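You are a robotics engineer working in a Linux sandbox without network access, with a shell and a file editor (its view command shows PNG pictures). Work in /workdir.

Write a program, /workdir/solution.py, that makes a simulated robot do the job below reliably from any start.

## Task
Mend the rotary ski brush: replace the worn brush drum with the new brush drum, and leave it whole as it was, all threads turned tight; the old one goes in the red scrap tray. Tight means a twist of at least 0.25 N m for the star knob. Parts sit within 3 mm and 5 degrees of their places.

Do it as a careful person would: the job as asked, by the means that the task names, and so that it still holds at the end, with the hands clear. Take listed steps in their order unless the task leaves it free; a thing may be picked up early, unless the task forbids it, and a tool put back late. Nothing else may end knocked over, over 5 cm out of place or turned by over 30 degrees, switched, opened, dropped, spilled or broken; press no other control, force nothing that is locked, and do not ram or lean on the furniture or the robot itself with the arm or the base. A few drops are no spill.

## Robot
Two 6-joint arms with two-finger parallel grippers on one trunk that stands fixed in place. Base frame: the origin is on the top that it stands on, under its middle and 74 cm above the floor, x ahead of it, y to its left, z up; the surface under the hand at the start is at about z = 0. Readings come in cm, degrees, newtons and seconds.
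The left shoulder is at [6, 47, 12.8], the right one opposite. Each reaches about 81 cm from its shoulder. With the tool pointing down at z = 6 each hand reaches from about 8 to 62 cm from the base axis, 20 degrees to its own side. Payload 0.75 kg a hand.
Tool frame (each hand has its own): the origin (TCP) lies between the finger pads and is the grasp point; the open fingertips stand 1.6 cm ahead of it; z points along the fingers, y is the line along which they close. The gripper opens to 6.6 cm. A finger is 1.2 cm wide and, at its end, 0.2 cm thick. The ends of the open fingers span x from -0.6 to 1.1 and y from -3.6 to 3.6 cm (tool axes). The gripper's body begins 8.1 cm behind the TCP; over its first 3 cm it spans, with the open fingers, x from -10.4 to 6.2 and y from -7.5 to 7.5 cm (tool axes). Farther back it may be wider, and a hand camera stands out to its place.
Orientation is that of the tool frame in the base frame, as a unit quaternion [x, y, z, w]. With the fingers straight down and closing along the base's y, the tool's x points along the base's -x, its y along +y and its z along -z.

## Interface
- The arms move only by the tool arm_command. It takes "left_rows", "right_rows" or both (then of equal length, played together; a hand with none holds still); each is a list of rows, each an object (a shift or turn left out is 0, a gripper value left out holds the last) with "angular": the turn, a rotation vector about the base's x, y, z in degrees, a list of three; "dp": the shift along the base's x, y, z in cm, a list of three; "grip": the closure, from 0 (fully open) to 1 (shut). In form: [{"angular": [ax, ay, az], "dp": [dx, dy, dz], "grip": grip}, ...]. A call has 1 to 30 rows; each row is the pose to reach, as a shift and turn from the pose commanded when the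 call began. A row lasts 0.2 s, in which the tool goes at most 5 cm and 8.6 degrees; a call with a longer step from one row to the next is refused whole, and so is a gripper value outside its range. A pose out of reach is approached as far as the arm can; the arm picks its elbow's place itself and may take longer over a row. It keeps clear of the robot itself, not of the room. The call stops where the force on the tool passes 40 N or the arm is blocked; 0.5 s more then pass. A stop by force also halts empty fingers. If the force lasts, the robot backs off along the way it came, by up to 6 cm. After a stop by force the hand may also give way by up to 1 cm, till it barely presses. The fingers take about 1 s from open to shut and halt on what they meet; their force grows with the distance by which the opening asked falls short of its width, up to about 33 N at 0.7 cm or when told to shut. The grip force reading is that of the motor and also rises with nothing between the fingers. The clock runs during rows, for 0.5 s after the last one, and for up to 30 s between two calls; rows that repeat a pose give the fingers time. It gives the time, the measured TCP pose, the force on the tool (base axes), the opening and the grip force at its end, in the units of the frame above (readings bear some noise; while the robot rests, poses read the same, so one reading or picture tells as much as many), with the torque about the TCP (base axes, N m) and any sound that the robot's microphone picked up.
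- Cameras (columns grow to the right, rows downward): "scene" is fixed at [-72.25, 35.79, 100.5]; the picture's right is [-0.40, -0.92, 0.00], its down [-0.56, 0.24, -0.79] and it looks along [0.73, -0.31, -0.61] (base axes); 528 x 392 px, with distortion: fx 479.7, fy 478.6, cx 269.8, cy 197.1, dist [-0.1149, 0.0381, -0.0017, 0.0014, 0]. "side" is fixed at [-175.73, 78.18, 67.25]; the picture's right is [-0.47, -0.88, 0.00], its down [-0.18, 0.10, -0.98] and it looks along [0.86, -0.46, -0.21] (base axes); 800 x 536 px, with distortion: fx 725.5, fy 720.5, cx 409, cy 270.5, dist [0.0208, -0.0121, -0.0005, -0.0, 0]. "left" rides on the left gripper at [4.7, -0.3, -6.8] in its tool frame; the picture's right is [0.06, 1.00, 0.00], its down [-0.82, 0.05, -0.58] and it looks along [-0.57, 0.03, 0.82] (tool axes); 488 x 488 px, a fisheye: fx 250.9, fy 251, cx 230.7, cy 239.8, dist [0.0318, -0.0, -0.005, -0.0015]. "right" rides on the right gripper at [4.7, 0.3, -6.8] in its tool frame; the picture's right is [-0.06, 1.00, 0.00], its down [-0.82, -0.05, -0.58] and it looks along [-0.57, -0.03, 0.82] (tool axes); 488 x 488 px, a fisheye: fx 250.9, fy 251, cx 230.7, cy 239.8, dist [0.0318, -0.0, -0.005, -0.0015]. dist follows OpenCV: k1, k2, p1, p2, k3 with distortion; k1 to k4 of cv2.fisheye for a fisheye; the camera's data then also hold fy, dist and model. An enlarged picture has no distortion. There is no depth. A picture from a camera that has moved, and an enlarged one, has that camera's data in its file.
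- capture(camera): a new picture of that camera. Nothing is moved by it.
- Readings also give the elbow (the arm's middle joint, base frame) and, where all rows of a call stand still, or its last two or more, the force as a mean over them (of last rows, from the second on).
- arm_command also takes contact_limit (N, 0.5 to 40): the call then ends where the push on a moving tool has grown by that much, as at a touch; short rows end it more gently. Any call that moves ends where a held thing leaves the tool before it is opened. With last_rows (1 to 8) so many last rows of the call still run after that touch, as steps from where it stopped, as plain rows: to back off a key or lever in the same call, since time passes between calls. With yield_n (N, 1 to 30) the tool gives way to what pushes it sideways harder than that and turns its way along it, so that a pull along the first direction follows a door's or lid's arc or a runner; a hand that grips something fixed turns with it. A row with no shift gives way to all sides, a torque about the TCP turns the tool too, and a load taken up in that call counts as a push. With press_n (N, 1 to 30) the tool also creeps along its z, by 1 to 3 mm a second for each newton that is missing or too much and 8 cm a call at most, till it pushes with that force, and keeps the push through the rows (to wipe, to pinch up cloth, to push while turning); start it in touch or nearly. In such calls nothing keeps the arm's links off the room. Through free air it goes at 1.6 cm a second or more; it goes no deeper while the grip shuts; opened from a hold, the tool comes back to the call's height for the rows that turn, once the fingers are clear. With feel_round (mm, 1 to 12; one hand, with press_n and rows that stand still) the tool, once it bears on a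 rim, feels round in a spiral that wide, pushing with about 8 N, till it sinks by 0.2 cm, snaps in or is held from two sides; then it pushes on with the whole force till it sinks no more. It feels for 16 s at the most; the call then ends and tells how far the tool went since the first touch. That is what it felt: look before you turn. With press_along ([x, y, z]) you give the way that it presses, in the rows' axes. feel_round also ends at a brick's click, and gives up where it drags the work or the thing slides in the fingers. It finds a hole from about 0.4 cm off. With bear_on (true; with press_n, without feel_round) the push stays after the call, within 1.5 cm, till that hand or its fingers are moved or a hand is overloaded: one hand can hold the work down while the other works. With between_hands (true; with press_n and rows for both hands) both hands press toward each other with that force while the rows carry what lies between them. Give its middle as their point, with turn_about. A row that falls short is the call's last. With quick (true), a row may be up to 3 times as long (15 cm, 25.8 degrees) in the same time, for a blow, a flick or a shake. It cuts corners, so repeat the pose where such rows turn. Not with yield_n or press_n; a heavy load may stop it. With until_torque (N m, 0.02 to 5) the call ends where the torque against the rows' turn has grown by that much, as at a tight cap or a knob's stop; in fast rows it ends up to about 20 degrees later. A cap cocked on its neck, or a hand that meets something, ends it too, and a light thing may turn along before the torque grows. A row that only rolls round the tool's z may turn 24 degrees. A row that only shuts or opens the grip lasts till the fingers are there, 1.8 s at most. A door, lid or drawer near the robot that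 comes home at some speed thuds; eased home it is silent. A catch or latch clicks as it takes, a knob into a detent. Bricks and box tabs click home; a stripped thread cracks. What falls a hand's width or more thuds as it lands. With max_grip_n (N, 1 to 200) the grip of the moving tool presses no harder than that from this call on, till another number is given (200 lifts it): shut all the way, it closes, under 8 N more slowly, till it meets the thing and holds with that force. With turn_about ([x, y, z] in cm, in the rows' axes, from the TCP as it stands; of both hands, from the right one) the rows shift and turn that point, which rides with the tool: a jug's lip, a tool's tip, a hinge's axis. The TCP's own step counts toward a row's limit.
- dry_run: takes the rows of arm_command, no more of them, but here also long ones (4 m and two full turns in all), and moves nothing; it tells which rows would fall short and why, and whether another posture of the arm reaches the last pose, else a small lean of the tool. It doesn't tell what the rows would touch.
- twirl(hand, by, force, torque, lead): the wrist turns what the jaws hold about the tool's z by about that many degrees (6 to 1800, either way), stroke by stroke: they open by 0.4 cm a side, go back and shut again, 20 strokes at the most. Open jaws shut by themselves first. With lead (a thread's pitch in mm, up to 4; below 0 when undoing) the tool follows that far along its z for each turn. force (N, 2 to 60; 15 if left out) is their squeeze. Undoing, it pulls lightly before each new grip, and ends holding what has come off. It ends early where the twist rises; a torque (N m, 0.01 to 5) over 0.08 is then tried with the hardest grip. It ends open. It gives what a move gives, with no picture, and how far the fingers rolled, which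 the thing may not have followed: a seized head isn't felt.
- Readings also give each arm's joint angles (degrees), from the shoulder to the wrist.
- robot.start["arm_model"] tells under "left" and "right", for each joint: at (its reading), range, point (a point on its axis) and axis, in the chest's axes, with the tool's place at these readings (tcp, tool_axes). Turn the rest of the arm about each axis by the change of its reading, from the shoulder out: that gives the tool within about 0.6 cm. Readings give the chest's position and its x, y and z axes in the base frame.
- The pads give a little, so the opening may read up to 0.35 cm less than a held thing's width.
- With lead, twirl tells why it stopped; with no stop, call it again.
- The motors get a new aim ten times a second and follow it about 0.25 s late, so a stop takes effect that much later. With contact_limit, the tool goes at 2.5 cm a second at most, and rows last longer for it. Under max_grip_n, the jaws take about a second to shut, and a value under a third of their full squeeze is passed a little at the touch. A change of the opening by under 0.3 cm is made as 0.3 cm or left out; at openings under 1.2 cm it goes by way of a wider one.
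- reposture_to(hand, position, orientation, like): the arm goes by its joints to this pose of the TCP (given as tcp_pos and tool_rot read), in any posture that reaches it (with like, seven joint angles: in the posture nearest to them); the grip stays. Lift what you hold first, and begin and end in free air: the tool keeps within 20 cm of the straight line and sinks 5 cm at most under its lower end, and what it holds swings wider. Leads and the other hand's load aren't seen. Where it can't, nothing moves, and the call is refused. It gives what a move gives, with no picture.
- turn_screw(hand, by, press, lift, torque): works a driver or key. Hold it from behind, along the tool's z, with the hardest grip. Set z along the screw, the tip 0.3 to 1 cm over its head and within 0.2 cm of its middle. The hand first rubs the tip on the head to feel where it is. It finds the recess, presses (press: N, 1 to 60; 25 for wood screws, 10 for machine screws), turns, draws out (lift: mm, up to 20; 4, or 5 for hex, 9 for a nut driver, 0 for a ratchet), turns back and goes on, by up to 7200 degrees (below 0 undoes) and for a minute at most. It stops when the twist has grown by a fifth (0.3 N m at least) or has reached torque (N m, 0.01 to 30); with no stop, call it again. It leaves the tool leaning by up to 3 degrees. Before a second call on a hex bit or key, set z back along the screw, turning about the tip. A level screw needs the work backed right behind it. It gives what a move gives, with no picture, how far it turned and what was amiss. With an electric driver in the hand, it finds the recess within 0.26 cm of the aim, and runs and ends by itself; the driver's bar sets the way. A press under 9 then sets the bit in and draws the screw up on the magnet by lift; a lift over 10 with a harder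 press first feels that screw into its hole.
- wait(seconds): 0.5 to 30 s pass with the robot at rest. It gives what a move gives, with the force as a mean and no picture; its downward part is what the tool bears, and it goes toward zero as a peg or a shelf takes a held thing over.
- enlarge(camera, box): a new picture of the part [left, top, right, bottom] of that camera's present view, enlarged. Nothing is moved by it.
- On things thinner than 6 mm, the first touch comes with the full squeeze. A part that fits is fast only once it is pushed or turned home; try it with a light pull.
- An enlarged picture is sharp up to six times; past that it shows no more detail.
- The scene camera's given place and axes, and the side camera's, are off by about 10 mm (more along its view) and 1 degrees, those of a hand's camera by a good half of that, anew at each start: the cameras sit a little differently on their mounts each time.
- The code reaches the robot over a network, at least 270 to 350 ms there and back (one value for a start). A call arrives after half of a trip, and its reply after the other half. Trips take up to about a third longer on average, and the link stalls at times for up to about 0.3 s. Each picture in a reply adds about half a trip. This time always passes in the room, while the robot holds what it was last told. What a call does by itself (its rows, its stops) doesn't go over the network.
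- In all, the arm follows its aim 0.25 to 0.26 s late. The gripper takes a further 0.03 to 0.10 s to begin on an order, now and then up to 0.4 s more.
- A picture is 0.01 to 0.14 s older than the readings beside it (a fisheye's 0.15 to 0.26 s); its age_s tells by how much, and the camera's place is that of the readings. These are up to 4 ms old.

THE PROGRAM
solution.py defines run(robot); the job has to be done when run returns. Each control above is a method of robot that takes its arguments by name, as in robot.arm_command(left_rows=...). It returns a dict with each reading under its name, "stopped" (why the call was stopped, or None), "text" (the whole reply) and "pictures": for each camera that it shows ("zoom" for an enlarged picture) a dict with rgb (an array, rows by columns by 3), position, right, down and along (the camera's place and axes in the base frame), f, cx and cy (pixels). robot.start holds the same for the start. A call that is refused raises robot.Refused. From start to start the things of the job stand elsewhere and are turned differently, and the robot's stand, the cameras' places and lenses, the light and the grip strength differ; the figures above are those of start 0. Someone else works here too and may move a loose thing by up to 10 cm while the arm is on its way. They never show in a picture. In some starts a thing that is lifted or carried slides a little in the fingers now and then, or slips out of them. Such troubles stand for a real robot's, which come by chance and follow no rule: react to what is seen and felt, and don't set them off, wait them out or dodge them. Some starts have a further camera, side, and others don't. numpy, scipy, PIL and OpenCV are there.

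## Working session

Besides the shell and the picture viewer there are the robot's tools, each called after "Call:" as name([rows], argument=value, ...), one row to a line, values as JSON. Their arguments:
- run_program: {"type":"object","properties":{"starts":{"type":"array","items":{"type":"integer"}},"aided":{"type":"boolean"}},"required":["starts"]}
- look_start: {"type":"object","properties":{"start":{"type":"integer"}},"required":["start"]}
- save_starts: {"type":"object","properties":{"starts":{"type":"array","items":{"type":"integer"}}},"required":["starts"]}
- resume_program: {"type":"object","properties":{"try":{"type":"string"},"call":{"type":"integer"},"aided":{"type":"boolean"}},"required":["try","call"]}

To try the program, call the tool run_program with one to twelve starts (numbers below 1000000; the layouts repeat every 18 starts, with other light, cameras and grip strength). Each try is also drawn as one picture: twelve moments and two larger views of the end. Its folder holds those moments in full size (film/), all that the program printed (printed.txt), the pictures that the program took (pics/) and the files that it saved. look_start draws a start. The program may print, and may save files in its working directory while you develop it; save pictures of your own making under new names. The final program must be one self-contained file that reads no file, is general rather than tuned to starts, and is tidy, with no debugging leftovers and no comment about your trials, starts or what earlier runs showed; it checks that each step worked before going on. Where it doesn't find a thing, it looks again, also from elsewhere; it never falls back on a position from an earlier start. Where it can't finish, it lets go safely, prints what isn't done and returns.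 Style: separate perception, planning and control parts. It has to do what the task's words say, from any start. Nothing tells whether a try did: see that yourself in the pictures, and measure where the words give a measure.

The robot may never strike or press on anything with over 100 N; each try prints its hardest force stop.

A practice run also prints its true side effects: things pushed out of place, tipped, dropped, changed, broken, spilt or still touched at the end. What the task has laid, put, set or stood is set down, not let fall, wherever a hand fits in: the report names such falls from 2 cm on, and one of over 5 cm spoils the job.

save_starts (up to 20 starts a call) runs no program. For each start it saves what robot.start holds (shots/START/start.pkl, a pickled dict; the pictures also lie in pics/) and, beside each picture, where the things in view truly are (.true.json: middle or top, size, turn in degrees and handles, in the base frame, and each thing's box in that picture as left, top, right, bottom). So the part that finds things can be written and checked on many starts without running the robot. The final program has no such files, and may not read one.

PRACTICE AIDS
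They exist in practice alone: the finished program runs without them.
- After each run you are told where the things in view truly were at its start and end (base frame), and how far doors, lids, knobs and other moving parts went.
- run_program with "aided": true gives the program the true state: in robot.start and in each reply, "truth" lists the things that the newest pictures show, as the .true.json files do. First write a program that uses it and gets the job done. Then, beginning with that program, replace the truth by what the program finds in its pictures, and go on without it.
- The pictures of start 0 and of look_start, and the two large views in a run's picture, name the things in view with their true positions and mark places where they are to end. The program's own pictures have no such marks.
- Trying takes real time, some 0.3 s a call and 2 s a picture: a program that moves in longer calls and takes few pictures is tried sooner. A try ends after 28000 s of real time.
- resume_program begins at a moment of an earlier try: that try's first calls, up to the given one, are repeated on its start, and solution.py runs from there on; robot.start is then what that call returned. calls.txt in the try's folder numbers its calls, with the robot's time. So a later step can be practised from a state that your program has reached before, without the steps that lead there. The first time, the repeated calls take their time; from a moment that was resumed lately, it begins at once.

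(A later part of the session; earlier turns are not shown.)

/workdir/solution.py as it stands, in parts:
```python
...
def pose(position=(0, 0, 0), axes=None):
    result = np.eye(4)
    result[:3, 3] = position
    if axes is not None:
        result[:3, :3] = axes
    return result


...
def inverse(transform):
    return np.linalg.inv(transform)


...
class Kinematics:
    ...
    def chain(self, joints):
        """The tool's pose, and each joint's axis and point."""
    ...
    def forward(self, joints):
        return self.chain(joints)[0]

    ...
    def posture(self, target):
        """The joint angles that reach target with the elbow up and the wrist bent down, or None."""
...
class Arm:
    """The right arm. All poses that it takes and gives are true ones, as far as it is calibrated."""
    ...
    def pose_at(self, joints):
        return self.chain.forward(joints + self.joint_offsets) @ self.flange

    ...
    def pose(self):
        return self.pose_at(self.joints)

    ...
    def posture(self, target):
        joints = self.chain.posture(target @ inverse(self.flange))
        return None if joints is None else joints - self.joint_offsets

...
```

```bash
cd /workdir && cp old/solution_2335.py solution.py && python3 dev/t50.py runs/061_*/log.txt; for r in runs/061_*; do echo $r; grep -A26 "TEST SKEW" $r/log.txt | grep -A12 "lower " | cut -c1-190; done; grep -n "def fit_thing" -A22 src/35_finding.py
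```

```text
061_start133     | x10.6 u  4.2±0.9 v -0.5±0.9 Tz/u 0.001 drift 0.0   0 | x10.6 u  0.1±2.2 v -1.3±1.1 Tz/u 0.002 drift 0.0   0
061_start145     | x 7.1 u  3.0±1.3 v  1.6±0.9 Tz/u 0.008 drift 0.0   0 | x 7.1 u -0.1±2.1 v -1.7±1.1 Tz/u-0.005 drift 0.0   0
061_start4036    | x 3.5 u  4.1±1.1 v  2.2±1.0 Tz/u 0.004 drift 0.0   0 | x 3.5 u -0.1±3.1 v -1.7±1.7 Tz/u-0.004 drift 0.1  -1
runs/061_start133
    [331 624.1] lower  True p[ 10.9  -15.95  12.89] az-14 err[0.02 0.1  0.39] w2.14 F[2.4, -2.8, 10.7] Tz0.02 | dust guard [11.4, -15.2, 7.8] y-40.0 t0 f3.2 
    [332 625.1] follow   0  p[ 10.92 -15.94  12.87] az-14 err[ 0.05  0.11 -0.02] w2.14 F[2.9, 3.0, -0.3] Tz0.01 | dust guard [11.4, -15.2, 7.8] y-40.0 t0 f3.2 
 [332 625.1] measure_hold 
   sight#52 dust guard q0.89 [ 10.48 -15.78   3.18] y-39.0 t0.6 d [ 0.09 -0.04  0.02] | dust guard [11.4, -15.2, 7.8] y-40.0 t0 f3.2 1.6s 
    [334 628.2] follow   0  p[ 10.88 -16.02  12.89] az-18 err[0.03 0.07 0.  ] w2.14 F[4.9, 4.6, 0.0] Tz0.14 | dust guard [11.4, -15.3, 7.8] y-45.0 t0 f3.2 
 [334 628.2] let_go 
    [335 629.3] follow   0  p[ 10.88 -16.03  12.88] az-19 err[ 0.03  0.06 -0.01] w2.14 F[3.6, 4.8, 0.3] Tz0.18 | dust guard [11.4, -15.3, 7.8] y-45.0 t0 f3.2 
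    [336 631.3] follow  3 1  p[ 10.77 -16.07  17.17] az-18 err[-0.09  0.01 -0.22] w3.23 F[0.3, 1.1, -4.2] Tz0.0 
 [336 631.3] inspect stand
    [338 634.2] follow  7  p[ 10.4  -15.75  18.59] az-0 err[-0.01  0.14  0.09] w6.59 F[-2.4, -5.8, -2.0] Tz-0.16 
   sight#53 stand q0.87 [ 10.38 -15.91   0.06] y-44.3 t0.0 d [-0.03 -0.02 -0.05] | stand [10.6, -16.3, 6.6] y-45.0 t0 f0.0 0.2s 
   sight#54 dust guard q0.93 [ 10.28 -15.92   3.23] y-43.8 t0.0 d [-0.1  -0.01  0.03] | dust guard [11.4, -15.4, 7.8] y-44.0 t0 f3.2 0.8s 
==== step 8 at call 340
runs/061_start145
    [362 720.6] lower  True p[  7.49 -12.93  12.87] az-15 err[-0.06 -0.01  0.42] w2.24 F[2.0, 1.0, 10.0] Tz0.05 | dust guard [7.9, -11.9, 7.8] y-51.0 t0 f3.2 
    [363 721.7] follow   0  p[  7.53 -12.92  12.89] az-15 err[-0.02 -0.    0.02] w2.24 F[-2.6, -5.8, -1.3] Tz-0.01 | dust guard [8.0, -11.9, 7.8] y-51.0 t0 f3.2 
 [363 721.7] measure_hold 
   sight#58 dust guard q0.89 [  6.89 -12.7    3.25] y-51.0 t0.4 d [-0.03  0.01 -0.  ] | dust guard [8.0, -11.9, 7.8] y-51.0 t0 f3.2 1.7s 
    [365 724.9] follow   0  p[  7.54 -12.84  12.9 ] az-9 err[-0.02  0.02  0.03] w2.24 F[-2.2, -6.5, -0.2] Tz-0.14 | dust guard [7.9, -11.8, 7.8] y-45.0 t0 f3.2 
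 [365 724.9] let_go 
    [366 726.0] follow   0  p[  7.55 -12.87  12.91] az-9 err[-0.01 -0.01  0.01] w2.24 F[-2.0, -5.5, -2.3] Tz-0.14 | dust guard [7.9, -11.9, 7.8] y-45.0 t1 f3.2 
    [367 728.0] follow  3 1  p[  7.49 -13.    17.38] az-8 err[-0.07 -0.15 -0.02] w3.27 F[-1.2, -0.6, -4.3] Tz-0.01 
 [367 728.0] inspect stand
    [369 731.4] follow  7  p[  6.99 -12.61  18.49] az-20 err[ 0.05  0.14 -0.01] w6.57 F[4.1, 6.6, 0.2] Tz0.12 
   sight#59 stand q0.77 [  6.94 -12.75   0.13] y-45.1 t0.0 d [0.   0.01 0.03] | stand [7.1, -12.7, 6.6] y-45.0 t0 f0.0 0.2s 
   sight#60 dust guard q0.97 [  6.93 -12.74   3.28] y-44.9 t0.0 d [-0.01  0.01  0.08] | dust guard [7.9, -11.8, 7.8] y-45.0 t0 f3.2 0.8s 
==== step 8 at call 371
runs/061_start4036
    [338 626.4] lower  True p[  5.9  -16.85  12.62] az-12 err[-0.07 -0.    0.59] w2.26 F[4.7, -2.2, 15.7] Tz0.07 | dust guard [4.4, -15.4, 7.8] y-51.0 t0 f3.2 
    [339 627.4] follow   0  p[  5.93 -16.8   12.65] az-12 err[-0.04  0.04  0.04] w2.26 F[-1.7, -4.3, -0.6] Tz-0.01 | dust guard [4.5, -15.4, 7.8] y-51.0 t0 f3.2 
 [339 627.4] measure_hold 
   sight#49 dust guard q0.82 [  5.24 -16.56   3.08] y-51.4 t0.9 d [ 0.09 -0.05  0.03] | dust guard [4.5, -15.4, 7.8] y-51.0 t0 f3.2 2.0s 
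    [341 631.2] follow   0  p[  6.02 -16.71  12.71] az-7 err[0.03 0.05 0.09] w2.26 F[-2.6, -5.1, -0.1] Tz-0.15 | dust guard [4.5, -15.3, 7.8] y-45.0 t1 f3.2 
 [341 631.2] let_go 
    [342 632.3] follow   0  p[  6.01 -16.7   12.7 ] az-6 err[ 0.02  0.06 -0.  ] w2.26 F[-2.0, -4.7, -1.6] Tz-0.1 | dust guard [4.5, -15.3, 7.8] y-45.0 t1 f3.2 
    [343 634.0] follow  3 1  p[  5.96 -16.93  17.  ] az-6 err[-0.03 -0.17 -0.21] w3.28 F[-0.6, 0.8, -4.2] Tz-0.04 
 [343 634.0] inspect stand
    [345 637.1] follow  7  p[  5.26 -16.63  18.56] az-20 err[0.09 0.02 0.06] w6.59 F[3.1, 4.9, 0.2] Tz0.15 
   sight#50 stand q0.88 [  5.17 -16.65  -0.04] y-45.4 t0.0 d [ 0.01 -0.01 -0.02] | stand [3.5, -16.2, 6.6] y-45.0 t0 f0.0 0.2s 
   sight#51 dust guard q0.89 [  5.22 -16.61   3.12] y-44.9 t0.0 d [ 0.04  0.04 -0.08] | dust guard [4.4, -15.3, 7.8] y-44.0 t0 f3.2 0.7s 
==== step 8 at call 347
172:def fit_thing(view, thing, guess, reach, rise=0.0, turn=30.0, tilt=(0, 0)):
173-    """The pose that best fits a thing to a close picture, and how sure that is. It is sought within reach of guess
174-    sideways, within rise up and down, and turned and tilted (forward, sideways) by about so many degrees."""
175-    face = thing.face * UP
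176-    step = max(reach / 14, 0.05)
177-    turn, tilt = min(turn, thing.period / 2), (8, 8) if thing.fallen else tilt
178-    yaws = grid((turn, 6))[:, 0]
179-    if thing is WHOLE_BRUSH:                    # its plate looks the same either way round
180-        yaws = np.r_[yaws, yaws + 180]
181-    shifts = grid((reach, step), (reach, step), (rise, 0.4))
182-    blur = max(1.5, 0.5 * step * view.scale(apply(guess, face)))
183-    rough, _ = search_pose(view, thing.outline, guess, shifts, yaws, blur, count=45)
184-    spread = np.array([1, 1, max(rise, 0.15), *tilt, min(turn, 30)]) + 0.005
185-    found, share = fit_pose(view, thing.outline, rough, spread, (24, 18, 12, 8, 4)[0 if tilt[1] else 2:], face)
186-    if thing is NEW_DRUM:                       # its small hexagon counts for little until the rest is in place
187-        standing = plumbed(found, thing.face)
188-        rough, _ = search_pose(view, thing.outline, standing, np.zeros((1, 3)), range(-30, 30, 2), count=200)
189-        again = fit_pose(view, thing.outline, rough, spread, (8, 4), face)
190-        found, share = max((found, share), again, key=lambda fit: fit[1])
191-    to_camera = view.camera[:3, 3] - apply(found, face)
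192-    from_above = to_camera @ found[:3, 2] > 0.4 * np.linalg.norm(to_camera)
193-    at_its_height = abs(found[2, 3] - guess[2, 3]) < rise + 0.03 * max(13, np.linalg.norm(to_camera))
194-    plausible = from_above and at_its_height and tilt_of(found) < 20
```

```bash
cd /workdir && cat src/*.py > solution.py && python3 dev/lint.py solution.py && python3 -c "import solution" && awk 'length>120' solution.py | wc -l && grep -nE "open\(|pickle|truth|dev_run|imwrite" solution.py; cp solution.py old/solution_0220.py; diff old/solution_2335.py solution.py; python3 -c "print([n%18 for n in [300006,311017,322028,333039,344050,355061,366072,377083,388094,399105,410116,421127]])"
```

```text
undefined set()
unused {'run'}
unused attrs set()
0
1209c1209
<         self.pull = -reply["right_wrist_force"][2]
---
>         self.force = np.array(reply["right_wrist_force"])
1347c1347
<             if self.pull > LIGHT_PULL:
---
>             if -self.force[2] > LIGHT_PULL:
1727a1728,1736
>     def square_guard(self):
>         """Turns the held guard true in its seat, for its round hub may roll in the fingers on the way down."""
>         arm, seat = self.arm, self.table.seat(GUARD)
>         arm.ease()
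>         if self.scout.measure_hold():
>             turn = wrap(yaw_of(seat) - yaw_of(arm.pose @ arm.hold))
>             if abs(turn) > 1.5:
>                 arm.go(swung(arm.goal, seat[:3, 3], turn), free=False)
> 
1738a1748,1749
>                 if part is GUARD:
>                     self.square_guard()
1753a1765,1766
> GIVE = 0.01                     # cm by which the swing's middle gives way to each newton of side push
> HARD_PUSH = 6.0                 # N: this may have shifted the stand
1763c1776
<         self.axis = self.yaw = self.middle = self.lean = None
---
>         self.axis = self.yaw = self.middle = self.lean = self.offset = None
1770c1783
<         return hand_pose(apply(self.knob, KNOB.grasp * UP), azimuth, self.lean)
---
>         return hand_pose(apply(self.knob, KNOB.grasp * UP) + self.offset, azimuth, self.lean)
1790a1804
>         self.offset = np.zeros(3)
1802,1806c1816,1825
<     def swing_back(self, way, look):
<         self.arm.follow(self.arc(self.yaw, self.span(way)[0]), JAWS_APART)
<         if look:
<             self.note(self.scout.sight(KNOB, self.knob, reach=0.6, rise=0.4, turn=12))
<             self.arm.go(self.tool(self.span(way)[0]))
---
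>     def swing_back(self, way):
>         """Takes the open jaws to the next stroke's start. Gives the side push that the last stroke ended with:
>         the sum of the forces there and back, in which the joints' friction cancels."""
>         (first, last), force = self.span(way), self.arm.force
>         self.arm.follow(self.arc(self.yaw, first), JAWS_APART)
>         return (force + self.arm.force) @ (heading(first) - heading(last))
> 
>     def aim_anew(self, way):
>         self.note(self.scout.sight(KNOB, self.knob, reach=0.6, rise=0.4, turn=12))
>         self.arm.go(self.tool(self.span(way)[0]))
1815c1834,1836
<             self.swing_back(UNDO, look=count % 8 == 1)
---
>             self.swing_back(UNDO)
>             if count % 8 == 1:
>                 self.aim_anew(UNDO)
1843c1864,1867
<             self.swing_back(TIGHTEN, look=count % 8 == 1)
---
>             push = self.swing_back(TIGHTEN)
>             self.offset = np.clip(self.offset + GIVE * push * heading(self.span(TIGHTEN)[0]), -0.2, 0.2)
>             if count % 8 == 1 or abs(push) > HARD_PUSH:
>                 self.aim_anew(TIGHTEN)
[0, 13, 8, 3, 16, 11, 6, 1, 14, 9, 4, 17]
```

Call:
run_program(starts=[300006,311023,322040,333057,344074,355091,366108,377125,388142,399159,410176,421193])

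```text
start 300006: the program ran to its end; ended at 919 s after 483 calls; force stops 0; side effects: none; picture: runs/062_start300006/film.png
truly, at the start (base frame, cm): new brush drum middle [12.2, 0.0, 3.5], turned -148.0 degrees; clamp disc middle [3.5, -16.3, 10.4], turned -45.0 degrees; dust guard middle [4.4, -15.4, 7.8], turned -45.0 degrees; star knob middle [3.5, -16.3, 13.5], turned -45.0 degrees; worn brush drum middle [3.5, -16.3, 6.3], turned -45.0 degrees; scrap top [31.1, -26.8, 0.4], turned 177.0 degrees; red scrap tray middle [31.1, -26.8, 1.5], turned 177.0 degrees
truly, at the end (base frame, cm): new brush drum middle [3.5, -16.2, 6.3], turned -165.0 degrees; clamp disc middle [3.5, -16.2, 10.4], turned -45.0 degrees; dust guard middle [4.4, -15.3, 7.8], turned -45.0 degrees; star knob middle [3.5, -16.3, 13.5], turned -15.0 degrees; worn brush drum middle [31.1, -26.9, 3.9], turned -95.0 degrees; scrap top [31.1, -26.8, 0.4], turned 177.0 degrees; red scrap tray middle [31.1, -26.8, 1.5], turned 177.0 degrees; leaflet middle [45.2, -7.3, 13.3], turned -51.0 degrees
The star knob is tight: it took a twist of 0.46 N m.
The brush is mended.

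start 311023: the program ran to its end; ended at 1453 s after 686 calls; force stops 0; side effects: none; picture: runs/062_start311023/film.png
truly, at the start (base frame, cm): new brush drum middle [32.2, -25.2, 3.5], turned 38.0 degrees; clamp disc middle [7.1, -12.7, 10.4], turned -45.0 degrees; dust guard middle [7.9, -11.9, 7.8], turned -45.0 degrees; star knob middle [7.1, -12.7, 13.5], turned -45.0 degrees; worn brush drum middle [7.1, -12.7, 6.3], turned -45.0 degrees; scrap top [19.6, -33.8, 0.4], turned -115.0 degrees; red scrap tray middle [19.6, -33.8, 1.5], turned -115.0 degrees
truly, at the end (base frame, cm): new brush drum middle [7.0, -12.7, 6.3], turned 135.0 degrees; clamp disc middle [7.1, -12.7, 10.4], turned -45.0 degrees; dust guard middle [7.8, -11.9, 7.8], turned -44.0 degrees; star knob middle [7.1, -12.7, 13.5], turned -18.0 degrees; worn brush drum middle [19.9, -33.9, 3.9], turned -85.0 degrees; scrap top [19.6, -33.8, 0.4], turned -115.0 degrees; red scrap tray middle [19.6, -33.8, 1.5], turned -115.0 degrees
Trouble: the dust guard slipped out of the fingers
Trouble: the fingers met something on their way down
Trouble: the dust guard slipped out of the fingers
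Trouble: the hand has no room to pinch the dust guard
Trouble: the hand has no room to pinch the dust guard
Trouble: unsupported operand type(s) for +: 'NoneType' and 'float'
Trouble: the hand has no room to pinch the dust guard
Trouble: the hand has no room to fit the dust guard
The star knob is tight: it took a twist of 0.51 N m.
The brush is mended.

start 322040: the program ran to its end; ended at 925 s after 486 calls; force stops 0; side effects: none; picture: runs/062_start322040/film.png
truly, at the start (base frame, cm): new brush drum middle [49.7, -30.4, 3.5], turned 180.0 degrees; clamp disc middle [10.6, -16.3, 10.4], turned -45.0 degrees; dust guard middle [11.5, -15.4, 7.8], turned -45.0 degrees; star knob middle [10.6, -16.3, 13.5], turned -45.0 degrees; worn brush drum middle [10.6, -16.3, 6.3], turned -45.0 degrees; scrap top [34.3, -25.2, 0.4], turned 67.0 degrees; red scrap tray middle [34.3, -25.2, 1.5], turned 67.0 degrees
truly, at the end (base frame, cm): new brush drum middle [10.6, -16.2, 6.3], turned -105.0 degrees; clamp disc middle [10.6, -16.2, 10.4], turned -36.0 degrees; dust guard middle [11.5, -15.5, 7.8], turned -45.0 degrees; star knob middle [10.6, -16.3, 13.5], turned -65.0 degrees; worn brush drum middle [34.3, -25.2, 3.9], turned -95.0 degrees; scrap top [34.3, -25.2, 0.4], turned 67.0 degrees; red scrap tray middle [34.3, -25.2, 1.5], turned 67.0 degrees; leaflet middle [56.9, -8.5, 13.3], turned -54.0 degrees
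The star knob is tight: it took a twist of 0.44 N m.
The brush is mended.

start 333057: the program ran to its end; ended at 952 s after 514 calls; force stops 0; side effects: none; picture: runs/062_start333057/film.png
truly, at the start (base frame, cm): new brush drum middle [16.2, -36.3, 3.5], turned 112.0 degrees; clamp disc middle [3.5, -16.3, 10.4], turned -45.0 degrees; dust guard middle [4.4, -15.4, 7.8], turned -45.0 degrees; star knob middle [3.5, -16.3, 13.5], turned -45.0 degrees; worn brush drum middle [3.5, -16.3, 6.3], turned -45.0 degrees; scrap top [24.4, -24.6, 0.4], turned 66.0 degrees; red scrap tray middle [24.4, -24.6, 1.5], turned 66.0 degrees; leaflet middle [41.3, -4.0, 13.3], turned -38.0 degrees; brush stand middle [3.5, -16.3, 6.6], turned -45.0 degrees
truly, at the end (base frame, cm): new brush drum middle [3.6, -16.2, 6.3], turned 75.0 degrees; clamp disc middle [3.6, -16.2, 10.4], turned -44.0 degrees; dust guard middle [4.5, -15.4, 7.8], turned -46.0 degrees; star knob middle [3.5, -16.2, 13.5], turned -17.0 degrees; worn brush drum middle [24.7, -24.8, 3.9], turned -74.0 degrees; scrap top [24.4, -24.6, 0.4], turned 66.0 degrees; red scrap tray middle [24.4, -24.6, 1.5], turned 66.0 degrees; leaflet middle [41.3, -4.0, 13.3], turned -38.0 degrees
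Trouble: the clamp disc slipped out of the fingers
The star knob is tight: it took a twist of 0.49 N m.
The brush is mended.

start 344074: the program ran to its end; ended at 951 s after 497 calls; force stops 0; side effects: none; picture: runs/062_start344074/film.png
truly, at the start (base frame, cm): new brush drum middle [17.5, -20.1, 3.5], turned 9.0 degrees; clamp disc middle [3.5, -16.3, 10.4], turned -45.0 degrees; dust guard middle [4.4, -15.4, 7.8], turned -45.0 degrees; star knob middle [3.5, -16.3, 13.5], turned -45.0 degrees; worn brush drum middle [3.5, -16.3, 6.3], turned -45.0 degrees; scrap top [52.3, -27.9, 0.4], turned 60.0 degrees; leaflet middle [32.8, 7.0, 13.3], turned -36.0 degrees; red scrap tray middle [52.3, -27.9, 1.5], turned 60.0 degrees; brush stand middle [3.5, -16.3, 6.6], turned -45.0 degrees
truly, at the end (base frame, cm): new brush drum middle [3.6, -16.2, 6.3], turned 16.0 degrees; clamp disc middle [3.5, -16.2, 10.4], turned -35.0 degrees; dust guard middle [4.5, -15.3, 7.8], turned -46.0 degrees; star knob middle [3.6, -16.2, 13.5], turned -16.0 degrees; worn brush drum middle [52.4, -27.9, 3.9], turned -65.0 degrees; scrap top [52.3, -27.9, 0.4], turned 60.0 degrees; red scrap tray middle [52.3, -27.9, 1.5], turned 60.0 degrees; leaflet middle [32.8, 7.0, 13.3], turned -36.0 degrees
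The star knob is tight: it took a twist of 0.45 N m.
The brush is mended.

start 355091: the program ran to its end; ended at 946 s after 483 calls; force stops 0; side effects: none; picture: runs/062_start355091/film.png
truly, at the start (base frame, cm): new brush drum middle [25.4, -36.1, 3.5], turned 178.0 degrees; clamp disc middle [10.6, -16.3, 10.4], turned -45.0 degrees; dust guard middle [11.5, -15.4, 7.8], turned -45.0 degrees; star knob middle [10.6, -16.3, 13.5], turned -45.0 degrees; worn brush drum middle [10.6, -16.3, 6.3], turned -45.0 degrees; scrap top [32.5, -18.4, 0.4], turned 20.0 degrees; red scrap tray middle [32.5, -18.4, 1.5], turned 20.0 degrees
truly, at the end (base frame, cm): new brush drum middle [10.6, -16.2, 6.3], turned -105.0 degrees; clamp disc middle [10.6, -16.2, 10.4], turned -48.0 degrees; dust guard middle [11.4, -15.3, 7.8], turned -45.0 degrees; star knob middle [10.6, -16.3, 13.5], turned -67.0 degrees; worn brush drum middle [32.6, -18.2, 3.9], turned -74.0 degrees; scrap top [32.5, -18.4, 0.4], turned 20.0 degrees; red scrap tray middle [32.5, -18.4, 1.5], turned 20.0 degrees
The star knob is tight: it took a twist of 0.46 N m.
The brush is mended.

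start 366108: the program ran to its end; ended at 990 s after 472 calls; force stops 0; side effects: none; picture: runs/062_start366108/film.png
truly, at the start (base frame, cm): new brush drum middle [55.6, -25.6, 3.5], turned 0.0 degrees; clamp disc middle [10.6, -16.3, 10.4], turned -45.0 degrees; dust guard middle [11.5, -15.4, 7.8], turned -45.0 degrees; star knob middle [10.6, -16.3, 13.5], turned -45.0 degrees; worn brush drum middle [10.6, -16.3, 6.3], turned -45.0 degrees; scrap top [39.5, -21.8, 0.4], turned -160.0 degrees; red scrap tray middle [39.5, -21.8, 1.5], turned -160.0 degrees; brush stand middle [10.6, -16.3, 6.6], turned -45.0 degrees
truly, at the end (base frame, cm): new brush drum middle [10.6, -16.2, 6.3], turned 74.0 degrees; clamp disc middle [10.6, -16.2, 10.4], turned -45.0 degrees; dust guard middle [11.4, -15.3, 7.8], turned -45.0 degrees; star knob middle [10.6, -16.3, 13.5], turned -12.0 degrees; worn brush drum middle [39.5, -21.5, 3.9], turned -89.0 degrees; scrap top [39.5, -21.8, 0.4], turned -160.0 degrees; red scrap tray middle [39.5, -21.8, 1.5], turned -160.0 degrees
The star knob is tight: it took a twist of 0.50 N m.
The brush is mended.

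start 377125: the program ran to its end; ended at 970 s after 481 calls; force stops 0; side effects: none; picture: runs/062_start377125/film.png
truly, at the start (base frame, cm): new brush drum middle [15.4, -35.8, 3.5], turned 41.0 degrees; clamp disc middle [10.6, -16.3, 10.4], turned -45.0 degrees; dust guard middle [11.5, -15.4, 7.8], turned -45.0 degrees; star knob middle [10.6, -16.3, 13.5], turned -45.0 degrees; worn brush drum middle [10.6, -16.3, 6.3], turned -45.0 degrees; scrap top [33.3, -10.6, 0.4], turned -18.0 degrees
truly, at the end (base frame, cm): new brush drum middle [10.6, -16.2, 6.3], turned 15.0 degrees; clamp disc middle [10.6, -16.2, 10.4], turned -46.0 degrees; dust guard middle [11.4, -15.4, 7.8], turned -45.0 degrees; star knob middle [10.6, -16.3, 13.5], turned -69.0 degrees; worn brush drum middle [33.2, -10.4, 3.9], turned -125.0 degrees; scrap top [33.3, -10.6, 0.4], turned -18.0 degrees; red scrap tray middle [33.3, -10.6, 1.5], turned -18.0 degrees
The star knob is tight: it took a twist of 0.51 N m.
The brush is mended.

start 388142: the program ran to its end; ended at 984 s after 477 calls; force stops 0; side effects: none; picture: runs/062_start388142/film.png
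truly, at the start (base frame, cm): new brush drum middle [15.8, -29.5, 3.5], turned -105.0 degrees; clamp disc middle [10.6, -16.3, 10.4], turned -45.0 degrees; dust guard middle [11.5, -15.4, 7.8], turned -45.0 degrees; star knob middle [10.6, -16.3, 13.5], turned -45.0 degrees; worn brush drum middle [10.6, -16.3, 6.3], turned -45.0 degrees; scrap top [37.4, -26.5, 0.4], turned -165.0 degrees; red scrap tray middle [37.4, -26.5, 1.5], turned -165.0 degrees; brush stand middle [10.6, -16.3, 6.6], turned -45.0 degrees; leaflet middle [52.2, -4.5, 13.3], turned -40.0 degrees
truly, at the end (base frame, cm): new brush drum middle [10.6, -16.3, 6.3], turned -105.0 degrees; clamp disc middle [10.6, -16.2, 10.4], turned -47.0 degrees; dust guard middle [11.4, -15.3, 7.8], turned -44.0 degrees; star knob middle [10.6, -16.3, 13.5], turned -68.0 degrees; worn brush drum middle [37.5, -26.7, 3.9], turned -95.0 degrees; scrap top [37.4, -26.5, 0.4], turned -165.0 degrees; red scrap tray middle [37.4, -26.5, 1.5], turned -165.0 degrees; leaflet middle [52.2, -4.5, 13.3], turned -40.0 degrees
The star knob is tight: it took a twist of 0.47 N m.
The brush is mended.

start 399159: the program ran to its end; ended at 938 s after 487 calls; force stops 0; side effects: none; picture: runs/062_start399159/film.png
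truly, at the start (base frame, cm): new brush drum middle [46.7, -31.5, 3.5], turned 107.0 degrees; clamp disc middle [10.6, -16.3, 10.4], turned -45.0 degrees; dust guard middle [11.5, -15.4, 7.8], turned -45.0 degrees; star knob middle [10.6, -16.3, 13.5], turned -45.0 degrees; worn brush drum middle [10.6, -16.3, 6.3], turned -45.0 degrees; scrap top [33.0, -19.4, 0.4], turned 17.0 degrees; red scrap tray middle [33.0, -19.4, 1.5], turned 17.0 degrees; brush stand middle [10.6, -16.3, 6.6], turned -45.0 degrees
truly, at the end (base frame, cm): new brush drum middle [10.6, -16.3, 6.3], turned 135.0 degrees; clamp disc middle [10.6, -16.3, 10.4], turned -35.0 degrees; dust guard middle [11.5, -15.5, 7.8], turned -44.0 degrees; star knob middle [10.6, -16.3, 13.5], turned -68.0 degrees; worn brush drum middle [33.1, -19.6, 3.9], turned -115.0 degrees; scrap top [33.0, -19.4, 0.4], turned 17.0 degrees; red scrap tray middle [33.0, -19.4, 1.5], turned 17.0 degrees
The star knob is tight: it took a twist of 0.50 N m.
The brush is mended.

start 410176: the program ran to its end; ended at 918 s after 478 calls; force stops 0; side effects: none; picture: runs/062_start410176/film.png
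truly, at the start (base frame, cm): new brush drum middle [54.5, -29.7, 3.5], turned 87.0 degrees; clamp disc middle [10.6, -16.3, 10.4], turned -45.0 degrees; dust guard middle [11.5, -15.4, 7.8], turned -45.0 degrees; star knob middle [10.6, -16.3, 13.5], turned -45.0 degrees; worn brush drum middle [10.6, -16.3, 6.3], turned -45.0 degrees; scrap top [29.5, -37.1, 0.4], turned -179.0 degrees; red scrap tray middle [29.5, -37.1, 1.5], turned -179.0 degrees; brush stand middle [10.6, -16.3, 6.6], turned -45.0 degrees
truly, at the end (base frame, cm): new brush drum middle [10.6, -16.2, 6.3], turned -165.0 degrees; clamp disc middle [10.6, -16.2, 10.4], turned -46.0 degrees; dust guard middle [11.5, -15.3, 7.8], turned -45.0 degrees; star knob middle [10.6, -16.3, 13.5], turned -14.0 degrees; worn brush drum middle [29.5, -37.3, 3.9], turned -105.0 degrees; scrap top [29.5, -37.0, 0.4], turned -179.0 degrees; red scrap tray middle [29.5, -37.0, 1.5], turned -179.0 degrees; leaflet middle [58.3, -7.8, 13.3], turned -48.0 degrees
The star knob is tight: it took a twist of 0.49 N m.
The brush is mended.

start 421193: the program ran to its end; ended at 933 s after 474 calls; force stops 0; side effects: none; picture: runs/062_start421193/film.png
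truly, at the start (base frame, cm): new brush drum middle [40.0, -30.8, 3.5], turned 134.0 degrees; clamp disc middle [3.5, -16.3, 10.4], turned -45.0 degrees; dust guard middle [4.4, -15.4, 7.8], turned -45.0 degrees; star knob middle [3.5, -16.3, 13.5], turned -45.0 degrees; worn brush drum middle [3.5, -16.3, 6.3], turned -45.0 degrees; scrap top [21.9, -27.8, 0.4], turned 92.0 degrees; red scrap tray middle [21.9, -27.8, 1.5], turned 92.0 degrees; leaflet middle [50.4, -10.2, 13.3], turned -43.0 degrees
truly, at the end (base frame, cm): new brush drum middle [3.4, -16.3, 6.3], turned -165.0 degrees; clamp disc middle [3.5, -16.3, 10.4], turned -44.0 degrees; dust guard middle [4.3, -15.5, 7.8], turned -44.0 degrees; star knob middle [3.5, -16.3, 13.5], turned -17.0 degrees; worn brush drum middle [21.9, -27.6, 3.9], turned -75.0 degrees; scrap top [21.9, -27.8, 0.4], turned 92.0 degrees; red scrap tray middle [21.9, -27.8, 1.5], turned 92.0 degrees; leaflet middle [50.4, -10.2, 13.3], turned -43.0 degrees
The star knob is tight: it took a twist of 0.48 N m.
The brush is mended.
```

```bash
cd /workdir && cmp solution.py old/solution_0220.py && cat src/*.py | cmp - solution.py && cat runs/062_start311023/printed.txt && grep -n "chain.solve\|chain.posture\|\.posture(" src/*.py && sed -n '/^class Kinematics/,/^def /p' src/*.py | head -120
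```

```text
Trouble: the dust guard slipped out of the fingers
Trouble: the fingers met something on their way down
Trouble: the dust guard slipped out of the fingers
Trouble: the hand has no room to pinch the dust guard
Trouble: the hand has no room to pinch the dust guard
Trouble: unsupported operand type(s) for +: 'NoneType' and 'float'
Trouble: the hand has no room to pinch the dust guard
Trouble: the hand has no room to fit the dust guard
The star knob is tight: it took a twist of 0.51 N m.
The brush is mended.
src/45_planning.py:106:        joints = self.arm.posture(tool)
src/50_arm.py:54:        joints = self.chain.posture(target @ inverse(self.flange))
src/50_arm.py:63:            path.append(self.chain.solve(target @ inverse(self.flange), path[-1]))
src/50_arm.py:70:        first, last = self.posture(origin), self.posture(target)
src/50_arm.py:107:            self.aim = self.chain.solve(batch[-1], self.joints)
src/50_arm.py:192:        view.joints = self.chain.posture(view.stated @ inverse(self.stated_mount))
class Kinematics:
    """The right arm's chain, from the model that the robot gives."""

    def __init__(self, start):
        model = start["arm_model"]["right"]
        chest = np.array(start["chest position"])
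        self.live = [k for k, axis in enumerate(model["axis"]) if any(axis)]
        self.zero = np.array(model["at"])[self.live]
        self.range = np.array(model["range"])[self.live]
        self.axes = np.array(model["axis"])[self.live]
        self.axes /= np.linalg.norm(self.axes, axis=1, keepdims=True)
        self.points = np.array(model["point"])[self.live] + chest
        tool_axes = Rotation.from_matrix(np.array(model["tool_axes"]).T).as_matrix()
        self.tool = pose(np.array(model["tcp"]) + chest, tool_axes)

    def chain(self, joints):
        """The tool's pose, and each joint's axis and point."""
        link = np.eye(4)
        axes, points = [], []
        turns = rotation(self.axes * (joints - self.zero)[:, None])
        for axis, point, turn in zip(self.axes, self.points, turns):
            axes.append(link[:3, :3] @ axis)
            points.append(link[:3, :3] @ point + link[:3, 3])
            link = link @ pose(point - turn @ point, turn)
        return link @ self.tool, np.array(axes), np.array(points)

    def forward(self, joints):
        return self.chain(joints)[0]

    def jacobian(self, joints):
        tool, axes, points = self.chain(joints)
        return tool, np.vstack([np.radians(np.cross(axes, tool[:3, 3] - points)).T, axes.T])

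    def solve(self, target, joints):
        """The joint angles near the given ones that reach target, or None."""
        joints = np.array(joints, float)
        for _ in range(30):
            tool, jacobian = self.jacobian(joints)
            error = gap(target, tool)
            if np.abs(error).max() < 1e-3:
                return joints
            step = np.linalg.solve(jacobian.T @ jacobian + 1e-6 * np.eye(6), jacobian.T @ error)
            joints += step * min(1.0, 25.0 / np.abs(step).max())
        return None

    def posture(self, target):
        """The joint angles that reach target with the elbow up and the wrist bent down, or None."""
        wrist = apply(target @ inverse(self.tool), self.points[4]) - self.points[0]
        joints = np.array([yaw_toward(wrist), 0, 90, 0, 90, 0])
        straight = self.forward(joints)
        tilt = Rotation.align_vectors([target[:3, 2]], [straight[:3, 2]])[0].as_matrix()
        joints[5] = yaw_of((tilt @ straight[:3, :3]).T @ target[:3, :3]) * np.sign(self.axes[5] @ self.tool[:3, 2])
        joints = self.solve(target, joints)
        return None if joints is None else wrap(joints)


# =============================================================================
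# Perception: pictures and the fitting of outlines to them
# =============================================================================

FAINT_EDGE = 0.015              # change of log colour per pixel, over the grain, at which an edge counts half


class View:
    """A picture with its lens and the pose of its camera."""

    def __init__(self, picture, camera=None):
        self.picture = picture
        self.rgb = picture["rgb"]
        axes = np.array([picture["right"], picture["down"], picture["along"]]).T
        self.stated = pose(picture["position"], Rotation.from_matrix(axes).as_matrix())
        self.camera = self.stated if camera is None else camera
        self.tone = cv2.GaussianBlur(np.log(self.rgb.astype(np.float32) + 12), (0, 0), 0.9)
        self.hidden = np.zeros(self.rgb.shape[:2], bool)

    def pixels(self, points):
        """Where points, given in the camera's own axes, fall in the picture."""
        lens = self.picture
        x, y, z = np.moveaxis(points, -1, 0)
        if lens.get("model") == "fisheye":
            radius = np.hypot(x, y) + 1e-9
            angle = np.minimum(np.arctan2(radius, z), 1.45)
            scale = angle * np.polyval([*lens["dist"][::-1], 1], angle ** 2) / radius
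            x, y = x * scale, y * scale
        else:
            x, y = x / np.maximum(z, 1e-3), y / np.maximum(z, 1e-3)
            if lens.get("model") == "radial":
                k1, k2, p1, p2, k3 = lens["dist"]
                r2 = np.minimum(x * x + y * y, 1.5)
                gain = np.polyval([k3, k2, k1, 1], r2)
                x, y = (x * gain + 2 * p1 * x * y + p2 * (r2 + 2 * x * x),
                        y * gain + 2 * p2 * x * y + p1 * (r2 + 2 * y * y))
        return np.stack([lens["f"] * x + lens["cx"], lens.get("fy", lens["f"]) * y + lens["cy"]], -1)

    def project(self, points):
        return self.pixels(apply(inverse(self.camera), points))

    def shows(self, pixels, margin=2):
        size = np.array(self.rgb.shape[1::-1])
        return ((pixels > margin) & (pixels < size - 1 - margin)).all(-1) & ~self.hidden[self.index(pixels)]

    def hide(self, corners):
        """Marks what lies behind the convex body with these corners as not shown."""
        edges = np.concatenate([np.linspace(a, b, 6) for a, b in itertools.combinations(corners, 2)])
        mask = np.zeros(self.hidden.shape, np.uint8)
        cv2.fillConvexPoly(mask, cv2.convexHull(np.clip(self.project(edges), -1e4, 1e4).astype(np.int32)), 1)
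        self.hidden |= cv2.dilate(mask, np.ones((13, 13), np.uint8)) > 0

    def scale(self, point):
        """Pixels to the centimetre at a point."""
        return self.picture["f"] / np.linalg.norm(point - self.camera[:3, 3])

    def index(self, pixels):
        column, row = np.moveaxis(np.clip(np.rint(pixels), 0, np.array(self.rgb.shape[1::-1]) - 1), -1, 0).astype(int)
        return row, column

    def within(self, mask, points):
        pixels = self.project(points)
        return self.shows(pixels) & mask[self.index(pixels)]
```

View /workdir/runs/062_start311023/film.png

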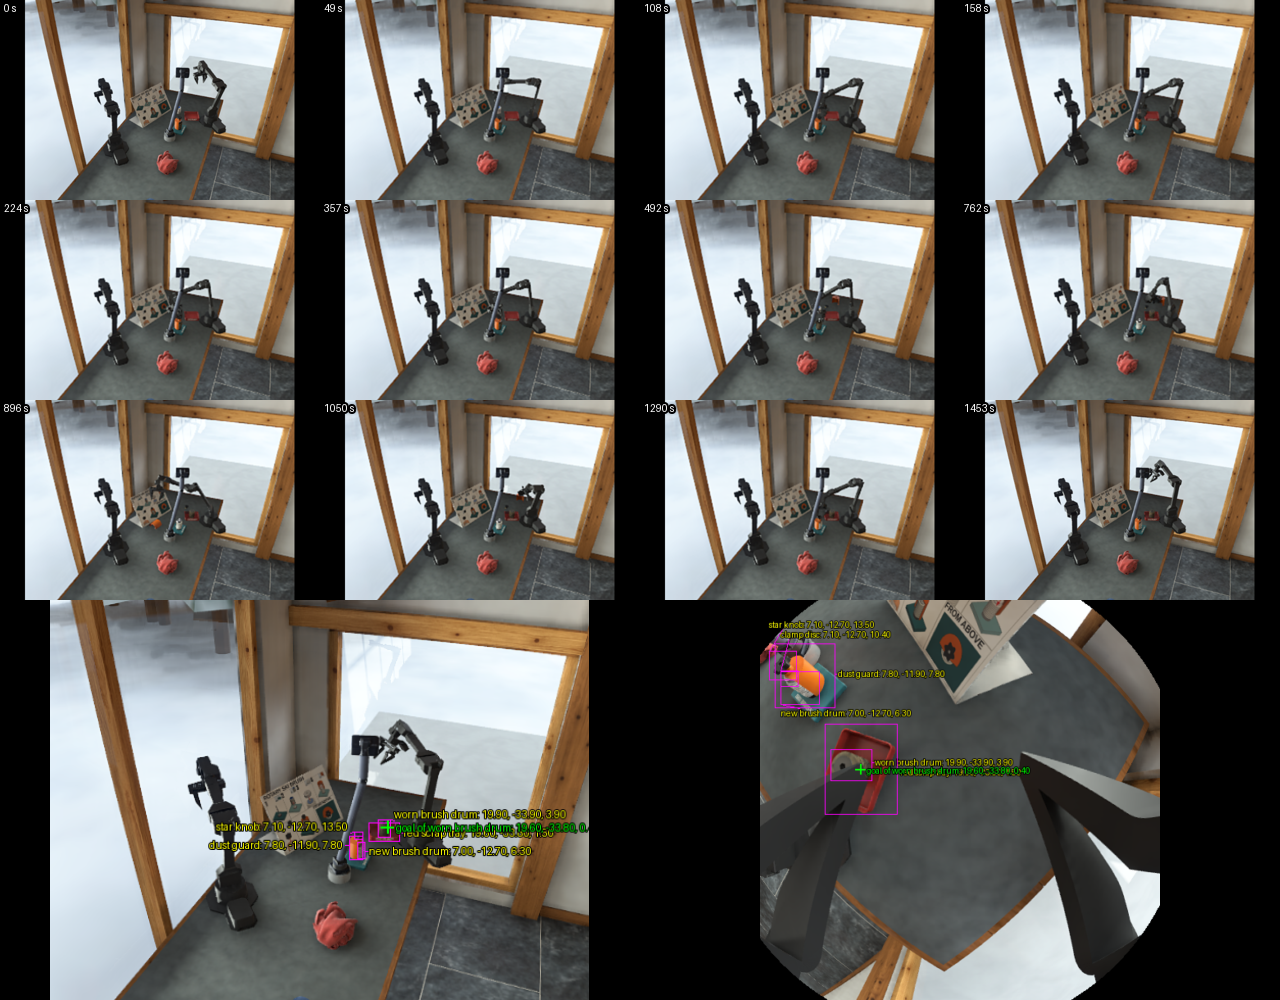

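```bash
cd /workdir && cmp solution.py old/solution_0220.py && ls shots | head -5 && cat > dev/t51.py <<'E'
import sys,glob,json,pickle,numpy as np
sys.path.insert(0,'/workdir')
from solution import *
class R: start=pickle.load(open(sorted(glob.glob('/workdir/shots/*/start.pkl'))[0],'rb'))
arm=Arm(R)
try: arm.pose_at(None)
except Exception as e: print('pose_at(None):',e)
try: arm.chain.forward(None)
except Exception as e: print('forward(None):',e)
for f in sorted(glob.glob('/workdir/runs/062_start311023/pics/*.json')):
    if 'true' in f or not ('zoom' in f or 'right' in f): continue
    p=json.load(open(f))
    if 'position' not in p: continue
    T=pose(p['position'],Rotation.from_matrix(np.array([p['right'],p['down'],p['along']]).T).as_matrix())@inverse(arm.stated_mount)
    j=arm.chain.posture(T)
    if j is None or j[2]>140 or j[2]<15 or abs(j[4])<20: print(f[-14:],T[:3,3].round(1),None if j is None else j.round())
E
python3 dev/t51.py; grep -nE " (8[0-9][0-9]|9[0-9][0-9])\.[0-9] s " runs/062_start311023/calls.txt | awk -F: '{print $2}' | tr '\n' ';' | cut -c1-2500
```

```text
0
1
10
11
12
pose_at(None): unsupported operand type(s) for +: 'NoneType' and 'float'
forward(None): unsupported operand type(s) for -: 'NoneType' and 'float'
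/258_zoom.json [ 19.8 -33.8   8.7] [  8. -12. 143.  35.  76.  41.]
/267_zoom.json [ 19.7 -33.9  10.2] [  8. -15. 142.  35.  79.  43.]
/423_zoom.json [ 34.5 -54.2  14.3] [-23. -32. 146.  26.  29. 139.]
484_right.json [14.6  9.4 30.2] [ 68.  45.  15.  40. 101. 123.]
/550_zoom.json [ 36.2 -54.1  12.8] [-22. -26. 146.  36.  24. 129.]
/559_zoom.json [ 36.2 -54.3  14.2] [-23. -27. 143.  31.  29. 133.]
374 800.0 s arm_command;375 800.4 s enlarge;376 803.3 s arm_command;377 804.4 s arm_command;378 805.5 s arm_command;379 807.0 s arm_command;380 808.4 s arm_command;381 809.5 s arm_command;382 809.9 s dry_run;383 810.8 s dry_run;384 816.0 s arm_command;385 816.4 s enlarge;386 819.7 s arm_command;387 821.6 s wait;388 823.1 s arm_command;389 824.8 s arm_command;390 825.4 s dry_run;391 827.9 s arm_command;392 828.3 s enlarge;393 835.5 s dry_run;394 837.8 s arm_command;395 838.2 s enlarge;396 838.9 s enlarge;397 840.2 s dry_run;398 842.2 s arm_command;399 842.6 s capture;400 844.8 s dry_run;401 848.7 s arm_command;402 849.1 s enlarge;403 863.5 s dry_run;404 866.8 s arm_command;405 867.1 s enlarge;406 868.3 s dry_run;407 873.1 s arm_command;408 873.5 s enlarge;409 875.9 s arm_command;410 877.0 s arm_command;411 877.6 s dry_run;412 882.0 s arm_command;413 882.3 s enlarge;414 883.2 s dry_run;415 886.1 s arm_command;416 886.5 s enlarge;417 888.5 s arm_command;418 889.5 s arm_command;419 890.3 s dry_run;420 892.5 s arm_command;421 892.8 s enlarge;422 896.0 s dry_run;423 902.0 s arm_command;424 903.5 s arm_command;425 904.8 s arm_command;426 905.9 s arm_command;427 906.9 s arm_command;428 910.4 s arm_command;429 913.5 s arm_command;430 915.2 s arm_command;431 915.9 s dry_run;432 919.5 s arm_command;433 919.8 s capture;434 921.3 s arm_command;435 922.4 s arm_command;436 923.0 s dry_run;437 926.2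 s arm_command;438 926.5 s enlarge;439 933.6 s dry_run;440 935.9 s arm_command;441 936.2 s enlarge;442 937.0 s enlarge;443 938.6 s dry_run;444 941.5 s arm_command;445 941.8 s capture;446 943.8 s dry_run;447 945.4 s arm_command;448 945.7 s enlarge;449 963.2 s dry_run;450 966.4 s arm_command;451 966.7 s enlarge;452 967.9 s dry_run;453 971.0 s arm_command;454 971.4 s enlarge;455 973.6 s arm_command;456 974.6 s arm_command;457 975.2 s dry_run;458 978.4 s arm_command;459 978.8 s enlarge;460 979.9 s dry_run;461 983.4 s arm_command;462 983.8 s enlarge;463 984.9 s dry_run;464 985.3 s dry_run;465 987.8 s arm_command;466 989.1 s arm_command;467 990.2 s arm_command;468 991.3 s arm_command;469 992.4 s arm_command;470 993.9 s arm_command;471 995.0 s arm_command;472 996.9 s arm_command;
```

```bash
cd /workdir && cmp solution.py old/solution_0220.py && echo same && wc -l solution.py && grep -n "posture(\|chain.solve(" solution.py
```

```text
same
2040 solution.py
180:    def posture(self, target):
959:        joints = self.arm.posture(tool)
1226:    def posture(self, target):
1227:        joints = self.chain.posture(target @ inverse(self.flange))
1236:            path.append(self.chain.solve(target @ inverse(self.flange), path[-1]))
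1243:        first, last = self.posture(origin), self.posture(target)
1280:            self.aim = self.chain.solve(batch[-1], self.joints)
1365:        view.joints = self.chain.posture(view.stated @ inverse(self.stated_mount))
```

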